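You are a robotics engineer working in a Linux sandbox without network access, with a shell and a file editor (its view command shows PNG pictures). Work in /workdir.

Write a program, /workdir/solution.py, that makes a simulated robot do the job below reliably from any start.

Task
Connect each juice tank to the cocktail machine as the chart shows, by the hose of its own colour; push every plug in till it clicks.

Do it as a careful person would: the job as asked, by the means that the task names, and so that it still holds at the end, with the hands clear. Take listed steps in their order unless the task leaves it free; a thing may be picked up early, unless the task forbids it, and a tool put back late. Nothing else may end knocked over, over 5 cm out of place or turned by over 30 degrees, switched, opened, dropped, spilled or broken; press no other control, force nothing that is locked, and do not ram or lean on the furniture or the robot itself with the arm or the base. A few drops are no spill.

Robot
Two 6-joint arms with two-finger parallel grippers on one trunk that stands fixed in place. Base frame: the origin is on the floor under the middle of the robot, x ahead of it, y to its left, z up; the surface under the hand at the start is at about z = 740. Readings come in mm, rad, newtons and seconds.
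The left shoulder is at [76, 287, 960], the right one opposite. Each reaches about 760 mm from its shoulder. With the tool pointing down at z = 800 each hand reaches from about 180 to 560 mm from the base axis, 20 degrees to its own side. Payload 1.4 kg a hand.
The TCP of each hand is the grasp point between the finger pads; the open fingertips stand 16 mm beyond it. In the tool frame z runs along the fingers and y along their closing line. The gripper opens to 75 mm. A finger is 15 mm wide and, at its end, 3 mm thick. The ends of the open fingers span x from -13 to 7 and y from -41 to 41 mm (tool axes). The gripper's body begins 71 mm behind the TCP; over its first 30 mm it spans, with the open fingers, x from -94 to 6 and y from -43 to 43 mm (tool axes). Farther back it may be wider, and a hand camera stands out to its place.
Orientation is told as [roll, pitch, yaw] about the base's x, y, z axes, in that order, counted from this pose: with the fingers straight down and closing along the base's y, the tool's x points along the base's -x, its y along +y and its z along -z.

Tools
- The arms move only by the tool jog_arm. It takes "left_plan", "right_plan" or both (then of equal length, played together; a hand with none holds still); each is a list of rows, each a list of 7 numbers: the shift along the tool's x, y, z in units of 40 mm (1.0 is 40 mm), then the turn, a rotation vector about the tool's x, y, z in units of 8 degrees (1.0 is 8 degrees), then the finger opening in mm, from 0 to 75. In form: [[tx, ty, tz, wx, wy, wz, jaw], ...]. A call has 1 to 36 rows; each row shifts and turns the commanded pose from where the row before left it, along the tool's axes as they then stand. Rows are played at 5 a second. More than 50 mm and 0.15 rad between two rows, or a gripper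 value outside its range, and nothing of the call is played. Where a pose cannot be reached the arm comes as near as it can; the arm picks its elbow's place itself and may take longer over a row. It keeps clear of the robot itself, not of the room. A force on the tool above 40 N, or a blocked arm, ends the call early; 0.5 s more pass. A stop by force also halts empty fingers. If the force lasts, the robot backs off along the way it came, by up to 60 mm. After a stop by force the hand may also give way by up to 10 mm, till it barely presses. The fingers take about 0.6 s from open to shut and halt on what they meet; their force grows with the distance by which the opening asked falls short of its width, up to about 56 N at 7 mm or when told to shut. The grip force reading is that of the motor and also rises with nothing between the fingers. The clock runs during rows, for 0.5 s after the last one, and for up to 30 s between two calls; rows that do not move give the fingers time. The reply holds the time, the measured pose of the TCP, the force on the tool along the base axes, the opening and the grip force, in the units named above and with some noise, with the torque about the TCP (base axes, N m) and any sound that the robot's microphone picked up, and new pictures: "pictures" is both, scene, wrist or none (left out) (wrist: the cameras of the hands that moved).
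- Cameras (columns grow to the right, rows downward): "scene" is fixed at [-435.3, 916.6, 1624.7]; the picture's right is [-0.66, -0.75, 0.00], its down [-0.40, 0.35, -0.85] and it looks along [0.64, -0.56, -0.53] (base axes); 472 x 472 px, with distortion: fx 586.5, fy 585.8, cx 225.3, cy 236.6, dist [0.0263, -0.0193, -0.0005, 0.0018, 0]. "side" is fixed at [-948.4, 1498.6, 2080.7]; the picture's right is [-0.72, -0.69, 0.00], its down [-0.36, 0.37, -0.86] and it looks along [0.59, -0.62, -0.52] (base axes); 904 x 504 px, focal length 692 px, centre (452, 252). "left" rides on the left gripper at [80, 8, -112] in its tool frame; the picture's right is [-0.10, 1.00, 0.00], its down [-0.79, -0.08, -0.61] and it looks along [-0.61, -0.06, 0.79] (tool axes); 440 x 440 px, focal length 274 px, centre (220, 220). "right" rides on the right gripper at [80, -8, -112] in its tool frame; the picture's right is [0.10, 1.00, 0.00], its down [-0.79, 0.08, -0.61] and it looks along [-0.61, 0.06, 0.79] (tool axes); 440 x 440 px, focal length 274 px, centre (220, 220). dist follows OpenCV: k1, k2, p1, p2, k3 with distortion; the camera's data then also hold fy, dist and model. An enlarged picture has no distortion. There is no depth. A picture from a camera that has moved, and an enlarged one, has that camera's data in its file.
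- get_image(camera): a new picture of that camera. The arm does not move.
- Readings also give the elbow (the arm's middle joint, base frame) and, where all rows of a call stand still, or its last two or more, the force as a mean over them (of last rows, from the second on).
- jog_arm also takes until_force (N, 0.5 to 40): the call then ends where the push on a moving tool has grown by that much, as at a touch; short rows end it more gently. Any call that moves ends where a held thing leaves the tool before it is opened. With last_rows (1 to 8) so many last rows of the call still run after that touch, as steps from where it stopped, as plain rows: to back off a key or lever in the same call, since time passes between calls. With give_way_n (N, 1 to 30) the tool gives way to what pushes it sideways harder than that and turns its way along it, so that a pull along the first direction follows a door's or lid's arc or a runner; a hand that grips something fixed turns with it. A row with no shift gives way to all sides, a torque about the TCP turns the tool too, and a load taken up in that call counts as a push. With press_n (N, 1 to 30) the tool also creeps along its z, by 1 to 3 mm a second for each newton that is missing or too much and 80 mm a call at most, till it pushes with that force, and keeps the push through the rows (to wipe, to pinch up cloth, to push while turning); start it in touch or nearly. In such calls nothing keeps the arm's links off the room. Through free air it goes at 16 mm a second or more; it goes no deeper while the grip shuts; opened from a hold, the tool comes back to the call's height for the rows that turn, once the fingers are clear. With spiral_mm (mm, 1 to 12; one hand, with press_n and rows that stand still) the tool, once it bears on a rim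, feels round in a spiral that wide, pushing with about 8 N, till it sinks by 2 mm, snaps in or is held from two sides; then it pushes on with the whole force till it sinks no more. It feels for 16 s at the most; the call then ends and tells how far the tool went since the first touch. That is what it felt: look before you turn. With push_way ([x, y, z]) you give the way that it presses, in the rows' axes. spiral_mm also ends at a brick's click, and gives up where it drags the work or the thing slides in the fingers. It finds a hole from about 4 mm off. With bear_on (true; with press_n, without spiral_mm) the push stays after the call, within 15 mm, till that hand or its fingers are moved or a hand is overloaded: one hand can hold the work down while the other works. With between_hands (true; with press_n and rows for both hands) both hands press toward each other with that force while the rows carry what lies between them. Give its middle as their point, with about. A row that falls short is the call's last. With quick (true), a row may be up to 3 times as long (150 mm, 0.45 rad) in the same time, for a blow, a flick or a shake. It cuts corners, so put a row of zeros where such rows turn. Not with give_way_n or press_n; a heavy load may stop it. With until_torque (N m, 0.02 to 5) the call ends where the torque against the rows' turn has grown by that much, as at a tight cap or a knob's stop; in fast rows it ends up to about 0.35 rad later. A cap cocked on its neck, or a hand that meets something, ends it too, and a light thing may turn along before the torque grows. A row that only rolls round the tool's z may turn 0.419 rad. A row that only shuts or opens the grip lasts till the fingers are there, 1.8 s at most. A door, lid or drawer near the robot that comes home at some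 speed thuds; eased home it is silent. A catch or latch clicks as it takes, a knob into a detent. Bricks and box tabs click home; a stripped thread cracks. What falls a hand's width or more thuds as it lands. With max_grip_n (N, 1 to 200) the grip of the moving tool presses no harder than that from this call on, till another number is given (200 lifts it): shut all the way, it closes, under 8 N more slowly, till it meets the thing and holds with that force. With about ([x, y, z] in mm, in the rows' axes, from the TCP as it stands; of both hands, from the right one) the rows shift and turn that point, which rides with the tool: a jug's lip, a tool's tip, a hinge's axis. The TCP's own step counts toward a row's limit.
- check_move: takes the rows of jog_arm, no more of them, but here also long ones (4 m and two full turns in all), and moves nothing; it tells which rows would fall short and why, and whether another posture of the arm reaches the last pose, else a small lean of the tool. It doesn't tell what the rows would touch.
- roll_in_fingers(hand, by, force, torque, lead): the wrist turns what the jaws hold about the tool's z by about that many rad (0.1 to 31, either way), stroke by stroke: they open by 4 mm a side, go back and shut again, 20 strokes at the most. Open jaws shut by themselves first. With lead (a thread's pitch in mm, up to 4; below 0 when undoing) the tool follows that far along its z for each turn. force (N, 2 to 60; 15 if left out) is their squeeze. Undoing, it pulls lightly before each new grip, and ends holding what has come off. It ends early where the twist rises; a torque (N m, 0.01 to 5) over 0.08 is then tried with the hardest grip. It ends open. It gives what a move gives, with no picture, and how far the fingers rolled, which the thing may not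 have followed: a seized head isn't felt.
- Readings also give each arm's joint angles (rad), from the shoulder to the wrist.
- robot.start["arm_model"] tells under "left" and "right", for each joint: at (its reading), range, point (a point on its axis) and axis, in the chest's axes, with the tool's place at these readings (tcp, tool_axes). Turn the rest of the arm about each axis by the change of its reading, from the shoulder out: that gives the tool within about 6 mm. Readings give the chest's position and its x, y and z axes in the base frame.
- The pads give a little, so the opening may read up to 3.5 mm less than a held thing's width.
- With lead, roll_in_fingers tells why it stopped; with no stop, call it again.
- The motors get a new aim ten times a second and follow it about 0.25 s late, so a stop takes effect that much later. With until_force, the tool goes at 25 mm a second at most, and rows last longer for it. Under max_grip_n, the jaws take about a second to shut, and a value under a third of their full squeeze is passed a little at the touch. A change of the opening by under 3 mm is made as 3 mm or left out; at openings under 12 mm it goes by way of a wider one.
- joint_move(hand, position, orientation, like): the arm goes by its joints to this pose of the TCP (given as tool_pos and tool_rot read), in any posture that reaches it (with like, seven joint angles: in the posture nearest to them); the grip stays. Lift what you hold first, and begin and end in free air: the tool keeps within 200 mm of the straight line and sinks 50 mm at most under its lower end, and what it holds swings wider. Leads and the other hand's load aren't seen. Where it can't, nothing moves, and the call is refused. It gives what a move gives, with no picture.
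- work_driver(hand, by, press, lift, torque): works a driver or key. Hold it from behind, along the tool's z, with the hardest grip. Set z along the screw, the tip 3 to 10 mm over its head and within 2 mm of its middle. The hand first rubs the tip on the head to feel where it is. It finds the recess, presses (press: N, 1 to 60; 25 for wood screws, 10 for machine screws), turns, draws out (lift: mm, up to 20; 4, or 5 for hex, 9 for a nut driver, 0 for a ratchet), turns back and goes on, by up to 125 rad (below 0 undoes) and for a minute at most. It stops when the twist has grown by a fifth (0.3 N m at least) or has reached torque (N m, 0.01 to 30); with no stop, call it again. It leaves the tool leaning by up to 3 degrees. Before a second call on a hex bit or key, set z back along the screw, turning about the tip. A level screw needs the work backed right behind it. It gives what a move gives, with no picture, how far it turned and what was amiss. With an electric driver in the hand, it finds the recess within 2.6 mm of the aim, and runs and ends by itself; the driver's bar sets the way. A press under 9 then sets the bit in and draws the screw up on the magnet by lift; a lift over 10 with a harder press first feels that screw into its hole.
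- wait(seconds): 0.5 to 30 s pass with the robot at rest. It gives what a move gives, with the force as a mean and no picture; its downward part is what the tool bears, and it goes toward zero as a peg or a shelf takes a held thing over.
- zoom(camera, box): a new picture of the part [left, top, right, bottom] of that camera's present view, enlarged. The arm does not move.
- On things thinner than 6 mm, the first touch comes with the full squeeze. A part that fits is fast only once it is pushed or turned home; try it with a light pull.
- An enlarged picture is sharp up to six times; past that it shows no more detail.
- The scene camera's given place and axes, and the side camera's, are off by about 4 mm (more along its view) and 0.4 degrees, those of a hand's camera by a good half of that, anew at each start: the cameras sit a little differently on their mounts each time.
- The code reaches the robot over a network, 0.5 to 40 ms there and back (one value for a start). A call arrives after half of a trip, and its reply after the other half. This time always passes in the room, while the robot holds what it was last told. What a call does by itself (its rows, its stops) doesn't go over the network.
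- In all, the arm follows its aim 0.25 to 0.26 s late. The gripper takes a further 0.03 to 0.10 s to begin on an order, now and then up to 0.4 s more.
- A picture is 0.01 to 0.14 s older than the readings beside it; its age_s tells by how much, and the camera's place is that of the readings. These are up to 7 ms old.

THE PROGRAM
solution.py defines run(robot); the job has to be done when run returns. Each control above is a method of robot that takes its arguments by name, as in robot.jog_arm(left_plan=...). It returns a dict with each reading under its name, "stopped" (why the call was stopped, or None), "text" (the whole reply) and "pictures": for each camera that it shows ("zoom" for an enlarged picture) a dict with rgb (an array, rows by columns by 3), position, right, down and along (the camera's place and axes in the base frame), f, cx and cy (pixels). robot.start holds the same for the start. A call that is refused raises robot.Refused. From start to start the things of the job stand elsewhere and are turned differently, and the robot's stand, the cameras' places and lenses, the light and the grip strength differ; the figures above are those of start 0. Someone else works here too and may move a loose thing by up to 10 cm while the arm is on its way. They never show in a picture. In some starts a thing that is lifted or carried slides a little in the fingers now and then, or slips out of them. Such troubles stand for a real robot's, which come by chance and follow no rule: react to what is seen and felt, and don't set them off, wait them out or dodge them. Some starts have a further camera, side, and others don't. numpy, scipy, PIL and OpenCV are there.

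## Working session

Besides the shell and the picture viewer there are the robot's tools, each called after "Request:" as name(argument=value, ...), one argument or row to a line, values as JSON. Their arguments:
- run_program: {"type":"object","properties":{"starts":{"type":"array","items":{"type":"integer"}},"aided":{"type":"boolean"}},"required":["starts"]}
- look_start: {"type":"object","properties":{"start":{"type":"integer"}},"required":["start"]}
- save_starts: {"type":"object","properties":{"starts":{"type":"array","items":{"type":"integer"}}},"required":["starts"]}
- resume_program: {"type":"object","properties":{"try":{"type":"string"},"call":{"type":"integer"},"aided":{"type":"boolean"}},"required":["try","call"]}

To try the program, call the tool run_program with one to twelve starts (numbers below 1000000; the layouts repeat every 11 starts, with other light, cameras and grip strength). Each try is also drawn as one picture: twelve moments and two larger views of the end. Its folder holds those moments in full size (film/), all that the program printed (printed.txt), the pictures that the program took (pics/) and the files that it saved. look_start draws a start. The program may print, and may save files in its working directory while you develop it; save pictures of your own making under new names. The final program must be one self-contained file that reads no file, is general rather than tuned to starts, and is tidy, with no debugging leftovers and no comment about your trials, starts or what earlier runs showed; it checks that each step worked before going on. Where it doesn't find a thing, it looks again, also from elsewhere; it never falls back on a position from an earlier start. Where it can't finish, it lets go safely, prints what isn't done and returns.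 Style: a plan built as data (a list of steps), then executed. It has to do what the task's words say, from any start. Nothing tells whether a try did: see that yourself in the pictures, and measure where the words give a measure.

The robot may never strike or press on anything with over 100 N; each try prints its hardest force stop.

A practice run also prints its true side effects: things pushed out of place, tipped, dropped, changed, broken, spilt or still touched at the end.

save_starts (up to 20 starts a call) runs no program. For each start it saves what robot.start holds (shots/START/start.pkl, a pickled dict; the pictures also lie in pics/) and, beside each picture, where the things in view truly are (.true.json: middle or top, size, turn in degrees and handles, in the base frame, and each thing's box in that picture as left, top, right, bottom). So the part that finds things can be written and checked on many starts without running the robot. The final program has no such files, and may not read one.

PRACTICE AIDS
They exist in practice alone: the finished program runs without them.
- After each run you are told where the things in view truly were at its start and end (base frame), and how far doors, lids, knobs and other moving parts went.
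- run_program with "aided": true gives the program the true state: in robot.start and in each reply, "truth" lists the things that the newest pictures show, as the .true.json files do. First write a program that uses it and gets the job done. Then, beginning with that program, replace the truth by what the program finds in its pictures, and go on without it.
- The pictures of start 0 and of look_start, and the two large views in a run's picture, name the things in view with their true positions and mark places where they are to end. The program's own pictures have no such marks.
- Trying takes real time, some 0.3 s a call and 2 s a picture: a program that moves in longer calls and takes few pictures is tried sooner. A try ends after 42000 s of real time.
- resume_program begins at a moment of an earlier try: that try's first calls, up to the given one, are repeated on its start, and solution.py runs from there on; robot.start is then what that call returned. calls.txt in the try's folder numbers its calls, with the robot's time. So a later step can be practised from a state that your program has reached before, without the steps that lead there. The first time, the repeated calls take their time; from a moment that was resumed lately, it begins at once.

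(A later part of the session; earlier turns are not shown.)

Request:
run_program(
  starts=[22,23,24,25,26,27,28,29,30,31,32],
  aided=true,
)

```text
start 22: the program ran to its end; ended at 58 s after 46 calls; force stops 0; side effects: none; picture: runs/015_start22/film.png
truly, at the start (base frame, mm): green hose middle [289.0, 388.0, 744.0]; green hose plug middle [406.0, 392.0, 748.0], turned -103.0 degrees; green hose plug middle [393.0, 334.0, 748.0], turned -103.0 degrees; red hose middle [295.0, 146.0, 746.0]; red hose plug middle [394.0, 209.0, 748.0], turned -72.0 degrees; red hose plug middle [412.0, 150.0, 748.0], turned -74.0 degrees; orange hose middle [296.0, 66.0, 746.0]; orange hose plug middle [410.0, 44.0, 749.0], turned -115.0 degrees; orange hose plug middle [389.0, -6.0, 748.0], turned -114.0 degrees; yellow hose middle [275.0, -219.0, 751.0]; yellow hose plug middle [389.0, -182.0, 750.0], turned -55.0 degrees; yellow hose plug middle [343.0, -117.0, 748.0], turned -49.0 degrees; blue hose middle [262.0, -259.0, 744.0]; blue hose plug middle [378.0, -278.0, 748.0], turned -84.0 degrees; blue hose plug middle [372.0, -223.0, 749.0], turned -86.0 degrees; purple hose middle [258.0, -395.0, 744.0]
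truly, at the end (base frame, mm): green hose middle [289.0, 388.0, 744.0]; green hose plug middle [406.0, 392.0, 748.0], turned -103.0 degrees; green hose plug middle [393.0, 334.0, 748.0], turned -103.0 degrees; red hose middle [295.0, 146.0, 746.0]; red hose plug middle [394.0, 209.0, 748.0], turned -72.0 degrees; red hose plug middle [412.0, 150.0, 748.0], turned -74.0 degrees; orange hose middle [296.0, 66.0, 746.0]; orange hose plug middle [410.0, 44.0, 749.0], turned -115.0 degrees; orange hose plug middle [389.0, -6.0, 748.0], turned -114.0 degrees; yellow hose middle [275.0, -219.0, 751.0]; yellow hose plug middle [389.0, -182.0, 750.0], turned -55.0 degrees; yellow hose plug middle [343.0, -117.0, 748.0], turned -49.0 degrees; blue hose middle [262.0, -259.0, 744.0]; blue hose plug middle [378.0, -278.0, 748.0], turned -84.0 degrees; blue hose plug middle [372.0, -223.0, 749.0], turned -86.0 degrees; purple hose middle [258.0, -395.0, 744.0]
  mount [-2.59  0.07 -2.51] [-0.01  0.14  0.01 -0.13]
right True
6 [-18.84 -20.6 ]
  mount [1.19 1.81 1.65] [-0.01 -0.13  0.01  0.13]
left True
6 [  7.97 -22.66]
  tanks [1. 1. 1. 1. 1. 1.]
{'green': 0, 'red': 1, 'orange': 2, 'yellow': 9, 'blue': 10, 'purple': 11}
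  chart ['green', 'red', 'orange', 'yellow', 'blue', 'purple'] [1 3 4 2 5 6] [0.98 0.96 0.98 0.98 0.96 0.95] [0.36 0.57 0.11 0.55 0.75 0.62]
{'green': 3, 'red': 5, 'orange': 6, 'yellow': 4, 'blue': 7, 'purple': 8}
  chart ['green', 'red', 'orange', 'yellow', 'blue', 'purple'] [1 3 4 2 5 6] [0.96 0.98 0.98 0.97 0.92 0.96] [0.35 0.55 0.07 0.56 0.76 0.67]
{'green': 3, 'red': 5, 'orange': 6, 'yellow': 4, 'blue': 7, 'purple': 8}

start 23: the program ran to its end; ended at 56 s after 46 calls; force stops 0; side effects: none; picture: runs/015_start23/film.png
truly, at the start (base frame, mm): green hose middle [253.0, 306.0, 744.0]; green hose plug middle [368.0, 330.0, 748.0], turned -93.0 degrees; green hose plug middle [365.0, 271.0, 748.0], turned -93.0 degrees; red hose middle [281.0, 180.0, 746.0]; red hose plug middle [389.0, 204.0, 748.0], turned -92.0 degrees; red hose plug middle [395.0, 182.0, 749.0], turned -76.0 degrees; orange hose middle [304.0, 89.0, 744.0]; orange hose plug middle [419.0, 105.0, 748.0], turned -97.0 degrees; orange hose plug middle [415.0, 48.0, 748.0], turned -96.0 degrees; yellow hose middle [329.0, 33.0, 751.0]; yellow hose plug middle [429.0, -19.0, 749.0], turned 54.0 degrees; yellow hose plug middle [428.0, 11.0, 750.0], turned 88.0 degrees; blue hose middle [269.0, -161.0, 744.0]; blue hose plug middle [373.0, -221.0, 748.0], turned -106.0 degrees; blue hose plug middle [380.0, -168.0, 748.0], turned -111.0 degrees; purple hose middle [281.0, -337.0, 744.0]
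truly, at the end (base frame, mm): green hose middle [253.0, 306.0, 744.0]; green hose plug middle [368.0, 330.0, 748.0], turned -93.0 degrees; green hose plug middle [365.0, 271.0, 748.0], turned -93.0 degrees; red hose middle [281.0, 180.0, 746.0]; red hose plug middle [389.0, 204.0, 748.0], turned -92.0 degrees; red hose plug middle [395.0, 182.0, 749.0], turned -76.0 degrees; orange hose middle [304.0, 89.0, 744.0]; orange hose plug middle [419.0, 105.0, 748.0], turned -97.0 degrees; orange hose plug middle [415.0, 48.0, 748.0], turned -96.0 degrees; yellow hose middle [329.0, 33.0, 751.0]; yellow hose plug middle [429.0, -19.0, 749.0], turned 54.0 degrees; yellow hose plug middle [428.0, 11.0, 750.0], turned 88.0 degrees; blue hose middle [269.0, -161.0, 744.0]; blue hose plug middle [373.0, -221.0, 748.0], turned -106.0 degrees; blue hose plug middle [380.0, -168.0, 748.0], turned -111.0 degrees; purple hose middle [281.0, -337.0, 744.0]
  mount [-0.26 -1.95 -3.21] [ 0.04 -0.47 -0.04  0.46]
right True
6 [ -0.9  -10.06]
  mount [-0.61  1.39 -3.3 ] [ 0.01  0.11 -0.01 -0.12]
left True
6 [11.75 -9.43]
  tanks [1. 1. 1. 1. 1. 1.]
{'green': 0, 'red': 1, 'orange': 2, 'yellow': 9, 'blue': 10, 'purple': 11}
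  chart ['green', 'red', 'orange', 'yellow', 'blue', 'purple'] [1 3 4 2 5 6] [0.98 0.99 0.98 0.98 0.95 0.97] [0.34 0.56 0.1  0.6  0.7  0.65]
{'green': 3, 'red': 5, 'orange': 6, 'yellow': 4, 'blue': 7, 'purple': 8}
  chart ['green', 'red', 'orange', 'yellow', 'blue', 'purple'] [1 3 4 2 5 6] [0.97 0.98 0.98 0.97 0.91 0.97] [0.36 0.56 0.03 0.54 0.7  0.57]
{'green': 3, 'red': 5, 'orange': 6, 'yellow': 4, 'blue': 7, 'purple': 8}

start 24: the program ran to its end; ended at 56 s after 46 calls; force stops 0; side effects: none; picture: runs/015_start24/film.png
truly, at the start (base frame, mm): green hose middle [250.0, 377.0, 747.0]; green hose plug middle [349.0, 350.0, 751.0], turned 84.0 degrees; green hose plug middle [340.0, 314.0, 749.0], turned 47.0 degrees; red hose middle [282.0, 221.0, 744.0]; red hose plug middle [391.0, 261.0, 748.0], turned -86.0 degrees; red hose plug middle [398.0, 201.0, 748.0], turned -84.0 degrees; orange hose middle [290.0, 88.0, 744.0]; orange hose plug middle [407.0, 84.0, 748.0], turned -107.0 degrees; orange hose plug middle [390.0, 26.0, 748.0], turned -107.0 degrees; yellow hose middle [258.0, -47.0, 744.0]; yellow hose plug middle [370.0, -82.0, 748.0], turned -93.0 degrees; yellow hose plug middle [373.0, -22.0, 748.0], turned -93.0 degrees; blue hose middle [268.0, -178.0, 744.0]; blue hose plug middle [367.0, -242.0, 748.0], turned -108.0 degrees; blue hose plug middle [385.0, -185.0, 748.0], turned -108.0 degrees; purple hose middle [291.0, -418.0, 744.0]
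truly, at the end (base frame, mm): green hose middle [250.0, 377.0, 747.0]; green hose plug middle [349.0, 350.0, 751.0], turned 84.0 degrees; green hose plug middle [340.0, 314.0, 749.0], turned 47.0 degrees; red hose middle [282.0, 221.0, 744.0]; red hose plug middle [391.0, 261.0, 748.0], turned -86.0 degrees; red hose plug middle [398.0, 201.0, 748.0], turned -84.0 degrees; orange hose middle [290.0, 88.0, 744.0]; orange hose plug middle [407.0, 84.0, 748.0], turned -107.0 degrees; orange hose plug middle [390.0, 26.0, 748.0], turned -107.0 degrees; yellow hose middle [258.0, -47.0, 744.0]; yellow hose plug middle [370.0, -82.0, 748.0], turned -93.0 degrees; yellow hose plug middle [373.0, -22.0, 748.0], turned -93.0 degrees; blue hose middle [268.0, -178.0, 744.0]; blue hose plug middle [367.0, -242.0, 748.0], turned -108.0 degrees; blue hose plug middle [385.0, -185.0, 748.0], turned -108.0 degrees; purple hose middle [291.0, -418.0, 744.0]
  mount [-2.05 -3.35  2.95] [ 0.06 -0.73 -0.06  0.7 ]
right True
6 [ 0.09 10.17]
  mount [-2.97 -0.16  0.22] [-0.   -0.01  0.    0.01]
left True
6 [ 3.54 15.27]
  tanks [1. 1. 1. 1. 1. 1.]
{'green': 0, 'red': 1, 'orange': 2, 'yellow': 9, 'blue': 10, 'purple': 11}
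  chart ['green', 'red', 'orange', 'yellow', 'blue', 'purple'] [1 3 4 2 5 6] [0.98 0.96 0.94 0.98 0.97 0.93] [0.33 0.52 0.14 0.5  0.7  0.53]
{'green': 3, 'red': 5, 'orange': 6, 'yellow': 4, 'blue': 7, 'purple': 8}
  chart ['green', 'red', 'orange', 'yellow', 'blue', 'purple'] [1 3 4 2 5 6] [0.95 0.93 0.93 0.98 0.93 0.95] [0.26 0.62 0.07 0.5  0.76 0.59]
{'green': 3, 'red': 5, 'orange': 6, 'yellow': 4, 'blue': 7, 'purple': 8}

start 25: the program ran to its end; ended at 57 s after 46 calls; force stops 0; side effects: none; picture: runs/015_start25/film.png
truly, at the start (base frame, mm): green hose middle [297.0, 370.0, 744.0]; green hose plug middle [403.0, 420.0, 748.0], turned -79.0 degrees; green hose plug middle [414.0, 361.0, 748.0], turned -79.0 degrees; red hose middle [277.0, 157.0, 744.0]; red hose plug middle [375.0, 221.0, 748.0], turned -72.0 degrees; red hose plug middle [394.0, 164.0, 748.0], turned -72.0 degrees; orange hose middle [301.0, 19.0, 744.0]; orange hose plug middle [397.0, 87.0, 748.0], turned -70.0 degrees; orange hose plug middle [418.0, 31.0, 748.0], turned -70.0 degrees; yellow hose middle [281.0, -97.0, 744.0]; yellow hose plug middle [398.0, -103.0, 748.0], turned -79.0 degrees; yellow hose plug middle [387.0, -45.0, 748.0], turned -79.0 degrees; blue hose middle [286.0, -235.0, 746.0]; blue hose plug middle [363.0, -153.0, 749.0], turned -28.0 degrees; blue hose plug middle [338.0, -136.0, 748.0], turned -43.0 degrees; purple hose middle [284.0, -269.0, 746.0]
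truly, at the end (base frame, mm): green hose middle [297.0, 370.0, 744.0]; green hose plug middle [403.0, 420.0, 748.0], turned -79.0 degrees; green hose plug middle [414.0, 361.0, 748.0], turned -79.0 degrees; red hose middle [277.0, 157.0, 744.0]; red hose plug middle [375.0, 221.0, 748.0], turned -72.0 degrees; red hose plug middle [394.0, 164.0, 748.0], turned -72.0 degrees; orange hose middle [301.0, 19.0, 744.0]; orange hose plug middle [397.0, 87.0, 748.0], turned -70.0 degrees; orange hose plug middle [418.0, 31.0, 748.0], turned -70.0 degrees; yellow hose middle [281.0, -97.0, 744.0]; yellow hose plug middle [398.0, -103.0, 748.0], turned -79.0 degrees; yellow hose plug middle [387.0, -45.0, 748.0], turned -79.0 degrees; blue hose middle [286.0, -235.0, 746.0]; blue hose plug middle [363.0, -153.0, 749.0], turned -28.0 degrees; blue hose plug middle [338.0, -136.0, 748.0], turned -43.0 degrees; purple hose middle [284.0, -269.0, 746.0]
  mount [-2.76 -0.32 -0.56] [ 0.05 -0.55 -0.05  0.53]
right True
6 [11.04 15.56]
  mount [-0.77  1.24  0.85] [ 0.01  0.17 -0.01 -0.18]
left True
6 [ 5.87 20.12]
  tanks [1. 1. 1. 1. 1. 1.]
{'green': 0, 'red': 1, 'orange': 2, 'yellow': 9, 'blue': 10, 'purple': 11}
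  chart ['green', 'red', 'orange', 'yellow', 'blue', 'purple'] [1 3 4 2 5 6] [0.96 0.94 0.95 0.94 0.94 0.97] [0.24 0.53 0.13 0.52 0.72 0.64]
{'green': 3, 'red': 5, 'orange': 6, 'yellow': 4, 'blue': 7, 'purple': 8}
  chart ['green', 'red', 'orange', 'yellow', 'blue', 'purple'] [1 3 4 2 5 6] [0.9  0.97 0.95 0.95 0.95 0.98] [0.21 0.53 0.09 0.49 0.58 0.61]
{'green': 3, 'red': 5, 'orange': 6, 'yellow': 4, 'blue': 7, 'purple': 8}

start 26: the program ran to its end; ended at 56 s after 46 calls; force stops 0; side effects: none; picture: runs/015_start26/film.png
truly, at the start (base frame, mm): green hose middle [276.0, 410.0, 744.0]; green hose plug middle [394.0, 403.0, 748.0], turned -108.0 degrees; green hose plug middle [375.0, 346.0, 748.0], turned -108.0 degrees; red hose middle [276.0, 170.0, 744.0]; red hose plug middle [381.0, 222.0, 748.0], turned -78.0 degrees; red hose plug middle [393.0, 164.0, 748.0], turned -78.0 degrees; orange hose middle [238.0, 43.0, 744.0]; orange hose plug middle [350.0, 79.0, 748.0], turned -87.0 degrees; orange hose plug middle [353.0, 20.0, 748.0], turned -87.0 degrees; yellow hose middle [285.0, -116.0, 751.0]; yellow hose plug middle [393.0, -80.0, 749.0], turned -58.0 degrees; yellow hose plug middle [375.0, -44.0, 749.0], turned -65.0 degrees; blue hose middle [294.0, -150.0, 756.0]; blue hose plug middle [414.0, -183.0, 749.0], turned -94.0 degrees; blue hose plug middle [402.0, -115.0, 750.0], turned -90.0 degrees; purple hose middle [292.0, -212.0, 749.0]
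truly, at the end (base frame, mm): green hose middle [276.0, 410.0, 744.0]; green hose plug middle [394.0, 403.0, 748.0], turned -108.0 degrees; green hose plug middle [375.0, 346.0, 748.0], turned -108.0 degrees; red hose middle [276.0, 170.0, 744.0]; red hose plug middle [381.0, 222.0, 748.0], turned -78.0 degrees; red hose plug middle [393.0, 164.0, 748.0], turned -78.0 degrees; orange hose middle [238.0, 43.0, 744.0]; orange hose plug middle [350.0, 79.0, 748.0], turned -87.0 degrees; orange hose plug middle [353.0, 20.0, 748.0], turned -87.0 degrees; yellow hose middle [285.0, -116.0, 751.0]; yellow hose plug middle [393.0, -80.0, 749.0], turned -58.0 degrees; yellow hose plug middle [375.0, -44.0, 749.0], turned -65.0 degrees; blue hose middle [294.0, -150.0, 756.0]; blue hose plug middle [414.0, -183.0, 749.0], turned -94.0 degrees; blue hose plug middle [402.0, -115.0, 750.0], turned -90.0 degrees; purple hose middle [292.0, -212.0, 749.0]
  mount [-1.62  0.18 -2.25] [ 0.01 -0.1  -0.01  0.1 ]
right True
6 [-0.14 19.92]
  mount [ 0.42  1.47 -0.93] [ 0.02  0.25 -0.02 -0.25]
left True
6 [-17.35  22.08]
  tanks [1. 1. 1. 1. 1. 1.]
{'green': 0, 'red': 1, 'orange': 2, 'yellow': 9, 'blue': 10, 'purple': 11}
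  chart ['green', 'red', 'orange', 'yellow', 'blue', 'purple'] [1 3 4 2 5 6] [0.99 0.97 0.97 0.93 0.96 0.93] [0.28 0.61 0.16 0.55 0.67 0.7 ]
{'green': 3, 'red': 5, 'orange': 6, 'yellow': 4, 'blue': 7, 'purple': 8}
  chart ['green', 'red', 'orange', 'yellow', 'blue', 'purple'] [1 3 4 2 5 6] [0.97 0.96 0.98 0.95 0.96 0.92] [0.27 0.54 0.11 0.54 0.72 0.72]
{'green': 3, 'red': 5, 'orange': 6, 'yellow': 4, 'blue': 7, 'purple': 8}

start 27: the program ran to its end; ended at 57 s after 46 calls; force stops 0; side effects: none; picture: runs/015_start27/film.png
truly, at the start (base frame, mm): green hose middle [288.0, 340.0, 744.0]; green hose plug middle [400.0, 375.0, 748.0], turned -87.0 degrees; green hose plug middle [402.0, 316.0, 748.0], turned -87.0 degrees; red hose middle [301.0, 218.0, 746.0]; red hose plug middle [413.0, 268.0, 748.0], turned -78.0 degrees; red hose plug middle [412.0, 214.0, 749.0], turned -76.0 degrees; orange hose middle [297.0, 127.0, 747.0]; orange hose plug middle [411.0, 119.0, 748.0], turned -108.0 degrees; orange hose plug middle [402.0, 73.0, 748.0], turned -105.0 degrees; yellow hose middle [260.0, -11.0, 744.0]; yellow hose plug middle [357.0, -78.0, 748.0], turned -110.0 degrees; yellow hose plug middle [377.0, -21.0, 748.0], turned -110.0 degrees; blue hose middle [298.0, -201.0, 744.0]; blue hose plug middle [403.0, -252.0, 748.0], turned -101.0 degrees; blue hose plug middle [415.0, -194.0, 748.0], turned -101.0 degrees; purple hose middle [254.0, -324.0, 744.0]
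truly, at the end (base frame, mm): green hose middle [288.0, 340.0, 744.0]; green hose plug middle [400.0, 375.0, 748.0], turned -87.0 degrees; green hose plug middle [402.0, 316.0, 748.0], turned -87.0 degrees; red hose middle [301.0, 218.0, 746.0]; red hose plug middle [413.0, 268.0, 748.0], turned -78.0 degrees; red hose plug middle [412.0, 214.0, 749.0], turned -76.0 degrees; orange hose middle [297.0, 127.0, 747.0]; orange hose plug middle [411.0, 119.0, 748.0], turned -108.0 degrees; orange hose plug middle [402.0, 73.0, 748.0], turned -105.0 degrees; yellow hose middle [260.0, -11.0, 744.0]; yellow hose plug middle [357.0, -78.0, 748.0], turned -110.0 degrees; yellow hose plug middle [377.0, -21.0, 748.0], turned -110.0 degrees; blue hose middle [298.0, -201.0, 744.0]; blue hose plug middle [403.0, -252.0, 748.0], turned -101.0 degrees; blue hose plug middle [415.0, -194.0, 748.0], turned -101.0 degrees; purple hose middle [254.0, -324.0, 744.0]
  mount [ 0.48  1.51 -3.22] [-0.01  0.14  0.01 -0.14]
right True
6 [-26.68 -38.38]
  mount [-0.62  0.85 -0.38] [-0.02 -0.25  0.02  0.26]
left True
6 [ -1.48 -29.15]
  tanks [1. 1. 1. 1. 1. 1.]
{'green': 0, 'red': 1, 'orange': 2, 'yellow': 9, 'blue': 10, 'purple': 11}
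  chart ['green', 'red', 'orange', 'yellow', 'blue', 'purple'] [1 3 4 2 5 6] [0.98 0.97 0.96 0.98 0.95 0.98] [0.32 0.56 0.08 0.58 0.66 0.66]
{'green': 3, 'red': 5, 'orange': 6, 'yellow': 4, 'blue': 7, 'purple': 8}
  chart ['green', 'red', 'orange', 'yellow', 'blue', 'purple'] [1 3 4 2 5 6] [0.98 0.96 0.97 0.97 0.96 0.96] [0.33 0.57 0.11 0.53 0.66 0.72]
{'green': 3, 'red': 5, 'orange': 6, 'yellow': 4, 'blue': 7, 'purple': 8}

start 28: the program ran to its end; ended at 56 s after 46 calls; force stops 0; side effects: none; picture: runs/015_start28/film.png
truly, at the start (base frame, mm): green hose middle [303.0, 379.0, 744.0]; green hose plug middle [421.0, 383.0, 748.0], turned -103.0 degrees; green hose plug middle [408.0, 325.0, 748.0], turned -103.0 degrees; red hose middle [312.0, 216.0, 744.0]; red hose plug middle [418.0, 265.0, 748.0], turned -80.0 degrees; red hose plug middle [429.0, 207.0, 748.0], turned -80.0 degrees; orange hose middle [291.0, 37.0, 744.0]; orange hose plug middle [400.0, 90.0, 748.0], turned -78.0 degrees; orange hose plug middle [404.0, 31.0, 748.0], turned -76.0 degrees; yellow hose middle [337.0, -89.0, 752.0]; yellow hose plug middle [415.0, 5.0, 749.0], turned -23.0 degrees; yellow hose plug middle [322.0, 36.0, 749.0], turned -9.0 degrees; blue hose middle [265.0, -127.0, 744.0]; blue hose plug middle [377.0, -171.0, 748.0], turned -98.0 degrees; blue hose plug middle [378.0, -111.0, 748.0], turned -98.0 degrees; purple hose middle [254.0, -334.0, 744.0]
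truly, at the end (base frame, mm): green hose middle [303.0, 379.0, 744.0]; green hose plug middle [421.0, 383.0, 748.0], turned -103.0 degrees; green hose plug middle [408.0, 325.0, 748.0], turned -103.0 degrees; red hose middle [312.0, 216.0, 744.0]; red hose plug middle [418.0, 265.0, 748.0], turned -80.0 degrees; red hose plug middle [429.0, 207.0, 748.0], turned -80.0 degrees; orange hose middle [291.0, 37.0, 744.0]; orange hose plug middle [400.0, 90.0, 748.0], turned -78.0 degrees; orange hose plug middle [404.0, 31.0, 748.0], turned -76.0 degrees; yellow hose middle [337.0, -89.0, 752.0]; yellow hose plug middle [415.0, 5.0, 749.0], turned -23.0 degrees; yellow hose plug middle [322.0, 36.0, 749.0], turned -9.0 degrees; blue hose middle [265.0, -127.0, 744.0]; blue hose plug middle [377.0, -171.0, 748.0], turned -98.0 degrees; blue hose plug middle [378.0, -111.0, 748.0], turned -98.0 degrees; purple hose middle [254.0, -334.0, 744.0]
  mount [-0.58 -0.41 -4.62] [ 0.18 -2.02 -0.17  1.95]
  mount [ 0.31  3.75 -0.28] [  0.97 -11.08  -0.94  10.72]
  mount [-0.78 -1.45 -5.95] [-0.01  0.17  0.01 -0.16]
right True
6 [-2.35  2.23]
  mount [-0.41  2.56 -1.05] [ 0.02  0.22 -0.02 -0.22]
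left True
6 [-1.03  1.12]
  tanks [1. 1. 1. 1. 1. 1.]
{'green': 0, 'red': 1, 'orange': 2, 'yellow': 9, 'blue': 10, 'purple': 11}
  chart ['green', 'red', 'orange', 'yellow', 'blue', 'purple'] [1 3 4 2 5 6] [0.98 0.96 0.98 0.99 0.95 0.97] [0.34 0.57 0.07 0.58 0.66 0.66]
{'green': 3, 'red': 5, 'orange': 6, 'yellow': 4, 'blue': 7, 'purple': 8}
  chart ['green', 'red', 'orange', 'yellow', 'blue', 'purple'] [1 3 4 2 5 6] [0.98 0.92 0.99 0.98 0.96 0.98] [0.31 0.51 0.03 0.57 0.69 0.71]
{'green': 3, 'red': 5, 'orange': 6, 'yellow': 4, 'blue': 7, 'purple': 8}

start 29: the program ran to its end; ended at 56 s after 46 calls; force stops 0; side effects: none; picture: runs/015_start29/film.png
truly, at the start (base frame, mm): green hose middle [243.0, 422.0, 744.0]; green hose plug middle [349.0, 373.0, 748.0], turned -129.0 degrees; green hose plug middle [312.0, 328.0, 748.0], turned -129.0 degrees; red hose middle [327.0, 254.0, 744.0]; red hose plug middle [443.0, 272.0, 748.0], turned -96.0 degrees; red hose plug middle [437.0, 213.0, 748.0], turned -96.0 degrees; orange hose middle [256.0, 79.0, 744.0]; orange hose plug middle [362.0, 131.0, 748.0], turned -79.0 degrees; orange hose plug middle [373.0, 73.0, 748.0], turned -79.0 degrees; yellow hose middle [313.0, -108.0, 744.0]; yellow hose plug middle [436.0, -106.0, 748.0], turned -60.0 degrees; yellow hose plug middle [406.0, -54.0, 748.0], turned -60.0 degrees; blue hose middle [251.0, -202.0, 744.0]; blue hose plug middle [364.0, -236.0, 749.0], turned -92.0 degrees; blue hose plug middle [364.0, -169.0, 748.0], turned -88.0 degrees; purple hose middle [282.0, -260.0, 746.0]
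truly, at the end (base frame, mm): green hose middle [243.0, 422.0, 744.0]; green hose plug middle [349.0, 373.0, 748.0], turned -129.0 degrees; green hose plug middle [312.0, 328.0, 748.0], turned -129.0 degrees; red hose middle [327.0, 254.0, 744.0]; red hose plug middle [443.0, 272.0, 748.0], turned -96.0 degrees; red hose plug middle [437.0, 213.0, 748.0], turned -96.0 degrees; orange hose middle [256.0, 79.0, 744.0]; orange hose plug middle [362.0, 131.0, 748.0], turned -79.0 degrees; orange hose plug middle [373.0, 73.0, 748.0], turned -79.0 degrees; yellow hose middle [313.0, -108.0, 744.0]; yellow hose plug middle [436.0, -106.0, 748.0], turned -60.0 degrees; yellow hose plug middle [406.0, -54.0, 748.0], turned -60.0 degrees; blue hose middle [251.0, -202.0, 744.0]; blue hose plug middle [364.0, -236.0, 749.0], turned -92.0 degrees; blue hose plug middle [364.0, -169.0, 748.0], turned -88.0 degrees; purple hose middle [282.0, -260.0, 746.0]
  mount [-4.16 -0.12 -0.99] [ 0.07 -0.81 -0.07  0.79]
right True
6 [18.71 17.65]
  mount [-0.72  0.79 -1.98] [-0.02 -0.18  0.02  0.18]
left True
6 [ 3.09 17.01]
  tanks [1. 1. 1. 1. 1. 1.]
{'green': 0, 'red': 1, 'orange': 2, 'yellow': 9, 'blue': 10, 'purple': 11}
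  chart ['green', 'red', 'orange', 'yellow', 'blue', 'purple'] [1 3 4 2 5 6] [0.98 0.98 0.98 0.98 0.95 0.95] [0.38 0.58 0.09 0.51 0.67 0.66]
{'green': 3, 'red': 5, 'orange': 6, 'yellow': 4, 'blue': 7, 'purple': 8}
  chart ['green', 'red', 'orange', 'yellow', 'blue', 'purple'] [1 3 4 2 5 6] [0.97 0.96 0.97 0.97 0.91 0.91] [0.39 0.56 0.07 0.55 0.66 0.58]
{'green': 3, 'red': 5, 'orange': 6, 'yellow': 4, 'blue': 7, 'purple': 8}

start 30: the program ran to its end; ended at 55 s after 46 calls; force stops 0; side effects: none; picture: runs/015_start30/film.png
truly, at the start (base frame, mm): green hose middle [268.0, 338.0, 744.0]; green hose plug middle [365.0, 404.0, 748.0], turned -71.0 degrees; green hose plug middle [385.0, 347.0, 748.0], turned -71.0 degrees; red hose middle [309.0, 217.0, 747.0]; red hose plug middle [415.0, 252.0, 749.0], turned 116.0 degrees; red hose plug middle [408.0, 208.0, 751.0], turned 75.0 degrees; orange hose middle [274.0, 100.0, 744.0]; orange hose plug middle [391.0, 98.0, 748.0], turned -106.0 degrees; orange hose plug middle [375.0, 41.0, 748.0], turned -106.0 degrees; yellow hose middle [270.0, -71.0, 744.0]; yellow hose plug middle [385.0, -92.0, 748.0], turned -85.0 degrees; yellow hose plug middle [381.0, -33.0, 748.0], turned -86.0 degrees; blue hose middle [239.0, -248.0, 744.0]; blue hose plug middle [356.0, -257.0, 748.0], turned -80.0 degrees; blue hose plug middle [345.0, -198.0, 748.0], turned -80.0 degrees; purple hose middle [315.0, -260.0, 746.0]
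truly, at the end (base frame, mm): green hose middle [268.0, 338.0, 744.0]; green hose plug middle [365.0, 404.0, 748.0], turned -71.0 degrees; green hose plug middle [385.0, 347.0, 748.0], turned -71.0 degrees; red hose middle [309.0, 217.0, 747.0]; red hose plug middle [415.0, 252.0, 749.0], turned 116.0 degrees; red hose plug middle [408.0, 208.0, 751.0], turned 75.0 degrees; orange hose middle [274.0, 100.0, 744.0]; orange hose plug middle [391.0, 98.0, 748.0], turned -106.0 degrees; orange hose plug middle [375.0, 41.0, 748.0], turned -106.0 degrees; yellow hose middle [270.0, -71.0, 744.0]; yellow hose plug middle [385.0, -92.0, 748.0], turned -85.0 degrees; yellow hose plug middle [381.0, -33.0, 748.0], turned -86.0 degrees; blue hose middle [239.0, -248.0, 744.0]; blue hose plug middle [356.0, -257.0, 748.0], turned -80.0 degrees; blue hose plug middle [345.0, -198.0, 748.0], turned -80.0 degrees; purple hose middle [315.0, -260.0, 746.0]
  mount [-2.88  0.96 -2.02] [ 0.05 -0.58 -0.05  0.56]
right True
6 [-12.48  -2.64]
  mount [-0.63  1.18  2.35] [ 0.03  0.35 -0.03 -0.36]
left True
6 [-9.81 -4.81]
  tanks [1. 1. 1. 1. 1. 1.]
{'green': 0, 'red': 1, 'orange': 2, 'yellow': 9, 'blue': 10, 'purple': 11}
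  chart ['green', 'red', 'orange', 'yellow', 'blue', 'purple'] [1 3 4 2 5 6] [0.99 0.93 0.96 0.98 0.96 0.99] [0.35 0.55 0.06 0.59 0.71 0.67]
{'green': 3, 'red': 5, 'orange': 6, 'yellow': 4, 'blue': 7, 'purple': 8}
  chart ['green', 'red', 'orange', 'yellow', 'blue', 'purple'] [1 3 4 2 5 6] [0.96 0.95 0.99 0.97 0.96 0.98] [0.34 0.55 0.07 0.57 0.77 0.71]
{'green': 3, 'red': 5, 'orange': 6, 'yellow': 4, 'blue': 7, 'purple': 8}

start 31: the program ran to its end; ended at 57 s after 46 calls; force stops 0; side effects: none; picture: runs/015_start31/film.png
truly, at the start (base frame, mm): green hose middle [297.0, 311.0, 744.0]; green hose plug middle [396.0, 375.0, 748.0], turned -71.0 degrees; green hose plug middle [414.0, 318.0, 748.0], turned -73.0 degrees; red hose middle [305.0, 216.0, 747.0]; red hose plug middle [413.0, 192.0, 748.0], turned -117.0 degrees; red hose plug middle [408.0, 171.0, 748.0], turned -100.0 degrees; orange hose middle [253.0, 73.0, 744.0]; orange hose plug middle [370.0, 83.0, 748.0], turned -100.0 degrees; orange hose plug middle [360.0, 24.0, 748.0], turned -100.0 degrees; yellow hose middle [252.0, -139.0, 746.0]; yellow hose plug middle [363.0, -151.0, 749.0], turned -81.0 degrees; yellow hose plug middle [365.0, -106.0, 748.0], turned -88.0 degrees; blue hose middle [278.0, -180.0, 744.0]; blue hose plug middle [367.0, -253.0, 748.0], turned -112.0 degrees; blue hose plug middle [396.0, -200.0, 748.0], turned -115.0 degrees; purple hose middle [277.0, -448.0, 744.0]
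truly, at the end (base frame, mm): green hose middle [297.0, 311.0, 744.0]; green hose plug middle [396.0, 375.0, 748.0], turned -71.0 degrees; green hose plug middle [414.0, 318.0, 748.0], turned -73.0 degrees; red hose middle [305.0, 216.0, 747.0]; red hose plug middle [413.0, 192.0, 748.0], turned -117.0 degrees; red hose plug middle [408.0, 171.0, 748.0], turned -100.0 degrees; orange hose middle [253.0, 73.0, 744.0]; orange hose plug middle [370.0, 83.0, 748.0], turned -100.0 degrees; orange hose plug middle [360.0, 24.0, 748.0], turned -100.0 degrees; yellow hose middle [252.0, -139.0, 746.0]; yellow hose plug middle [363.0, -151.0, 749.0], turned -81.0 degrees; yellow hose plug middle [365.0, -106.0, 748.0], turned -88.0 degrees; blue hose middle [278.0, -180.0, 744.0]; blue hose plug middle [367.0, -253.0, 748.0], turned -112.0 degrees; blue hose plug middle [396.0, -200.0, 748.0], turned -115.0 degrees; purple hose middle [277.0, -448.0, 744.0]
  mount [-4.25 -1.42  1.54] [-0.    0.03  0.   -0.03]
right True
6 [-21.84 -36.24]
  mount [-1.09 -0.77  1.73] [ 0.02  0.19 -0.02 -0.2 ]
left True
6 [-13.27 -23.93]
  tanks [1. 1. 1. 1. 1. 1.]
{'green': 0, 'red': 1, 'orange': 2, 'yellow': 9, 'blue': 10, 'purple': 11}
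  chart ['green', 'red', 'orange', 'yellow', 'blue', 'purple'] [1 3 4 2 5 6] [0.98 0.98 0.98 0.98 0.91 0.97] [0.39 0.51 0.04 0.55 0.7  0.59]
{'green': 3, 'red': 5, 'orange': 6, 'yellow': 4, 'blue': 7, 'purple': 8}
  chart ['green', 'red', 'orange', 'yellow', 'blue', 'purple'] [1 3 4 2 5 6] [0.98 0.95 0.97 0.97 0.92 0.98] [0.37 0.52 0.03 0.55 0.76 0.6 ]
{'green': 3, 'red': 5, 'orange': 6, 'yellow': 4, 'blue': 7, 'purple': 8}

start 32: the program ran to its end; ended at 55 s after 46 calls; force stops 0; side effects: none; picture: runs/015_start32/film.png
truly, at the start (base frame, mm): green hose middle [300.0, 393.0, 744.0]; green hose plug middle [416.0, 376.0, 748.0], turned -113.0 degrees; green hose plug middle [392.0, 321.0, 748.0], turned -113.0 degrees; red hose middle [305.0, 185.0, 744.0]; red hose plug middle [395.0, 261.0, 748.0], turned -65.0 degrees; red hose plug middle [421.0, 206.0, 748.0], turned -66.0 degrees; orange hose middle [322.0, 67.0, 747.0]; orange hose plug middle [429.0, 106.0, 748.0], turned 117.0 degrees; orange hose plug middle [419.0, 58.0, 751.0], turned 75.0 degrees; yellow hose middle [295.0, -136.0, 744.0]; yellow hose plug middle [402.0, -98.0, 748.0], turned -56.0 degrees; yellow hose plug middle [382.0, -55.0, 748.0], turned -60.0 degrees; blue hose middle [292.0, -243.0, 749.0]; blue hose plug middle [411.0, -237.0, 749.0], turned -73.0 degrees; blue hose plug middle [397.0, -189.0, 748.0], turned -78.0 degrees; purple hose middle [237.0, -279.0, 744.0]
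truly, at the end (base frame, mm): green hose middle [300.0, 393.0, 744.0]; green hose plug middle [416.0, 376.0, 748.0], turned -113.0 degrees; green hose plug middle [392.0, 321.0, 748.0], turned -113.0 degrees; red hose middle [305.0, 185.0, 744.0]; red hose plug middle [395.0, 261.0, 748.0], turned -65.0 degrees; red hose plug middle [421.0, 206.0, 748.0], turned -66.0 degrees; orange hose middle [322.0, 67.0, 747.0]; orange hose plug middle [429.0, 106.0, 748.0], turned 117.0 degrees; orange hose plug middle [419.0, 58.0, 751.0], turned 75.0 degrees; yellow hose middle [295.0, -136.0, 744.0]; yellow hose plug middle [402.0, -98.0, 748.0], turned -56.0 degrees; yellow hose plug middle [382.0, -55.0, 748.0], turned -60.0 degrees; blue hose middle [292.0, -243.0, 749.0]; blue hose plug middle [411.0, -237.0, 749.0], turned -73.0 degrees; blue hose plug middle [397.0, -189.0, 748.0], turned -78.0 degrees; purple hose middle [237.0, -279.0, 744.0]
  mount [-2.26  1.33  1.02] [-0.01  0.09  0.01 -0.09]
right True
6 [17.83 10.49]
  mount [-1.07 -2.24 -0.36] [ 0.01  0.08 -0.01 -0.09]
left True
6 [11.44  5.89]
  tanks [1. 1. 1. 1. 1. 1.]
{'green': 0, 'red': 1, 'orange': 2, 'yellow': 9, 'blue': 10, 'purple': 11}
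  chart ['green', 'red', 'orange', 'yellow', 'blue', 'purple'] [1 3 4 2 5 6] [0.98 0.94 0.98 0.98 0.96 0.98] [0.38 0.49 0.05 0.57 0.67 0.66]
{'green': 3, 'red': 5, 'orange': 6, 'yellow': 4, 'blue': 7, 'purple': 8}
  chart ['green', 'red', 'orange', 'yellow', 'blue', 'purple'] [1 3 4 2 5 6] [0.97 0.95 0.98 0.98 0.97 0.99] [0.4  0.6  0.11 0.49 0.66 0.73]
{'green': 3, 'red': 5, 'orange': 6, 'yellow': 4, 'blue': 7, 'purple': 8}
```

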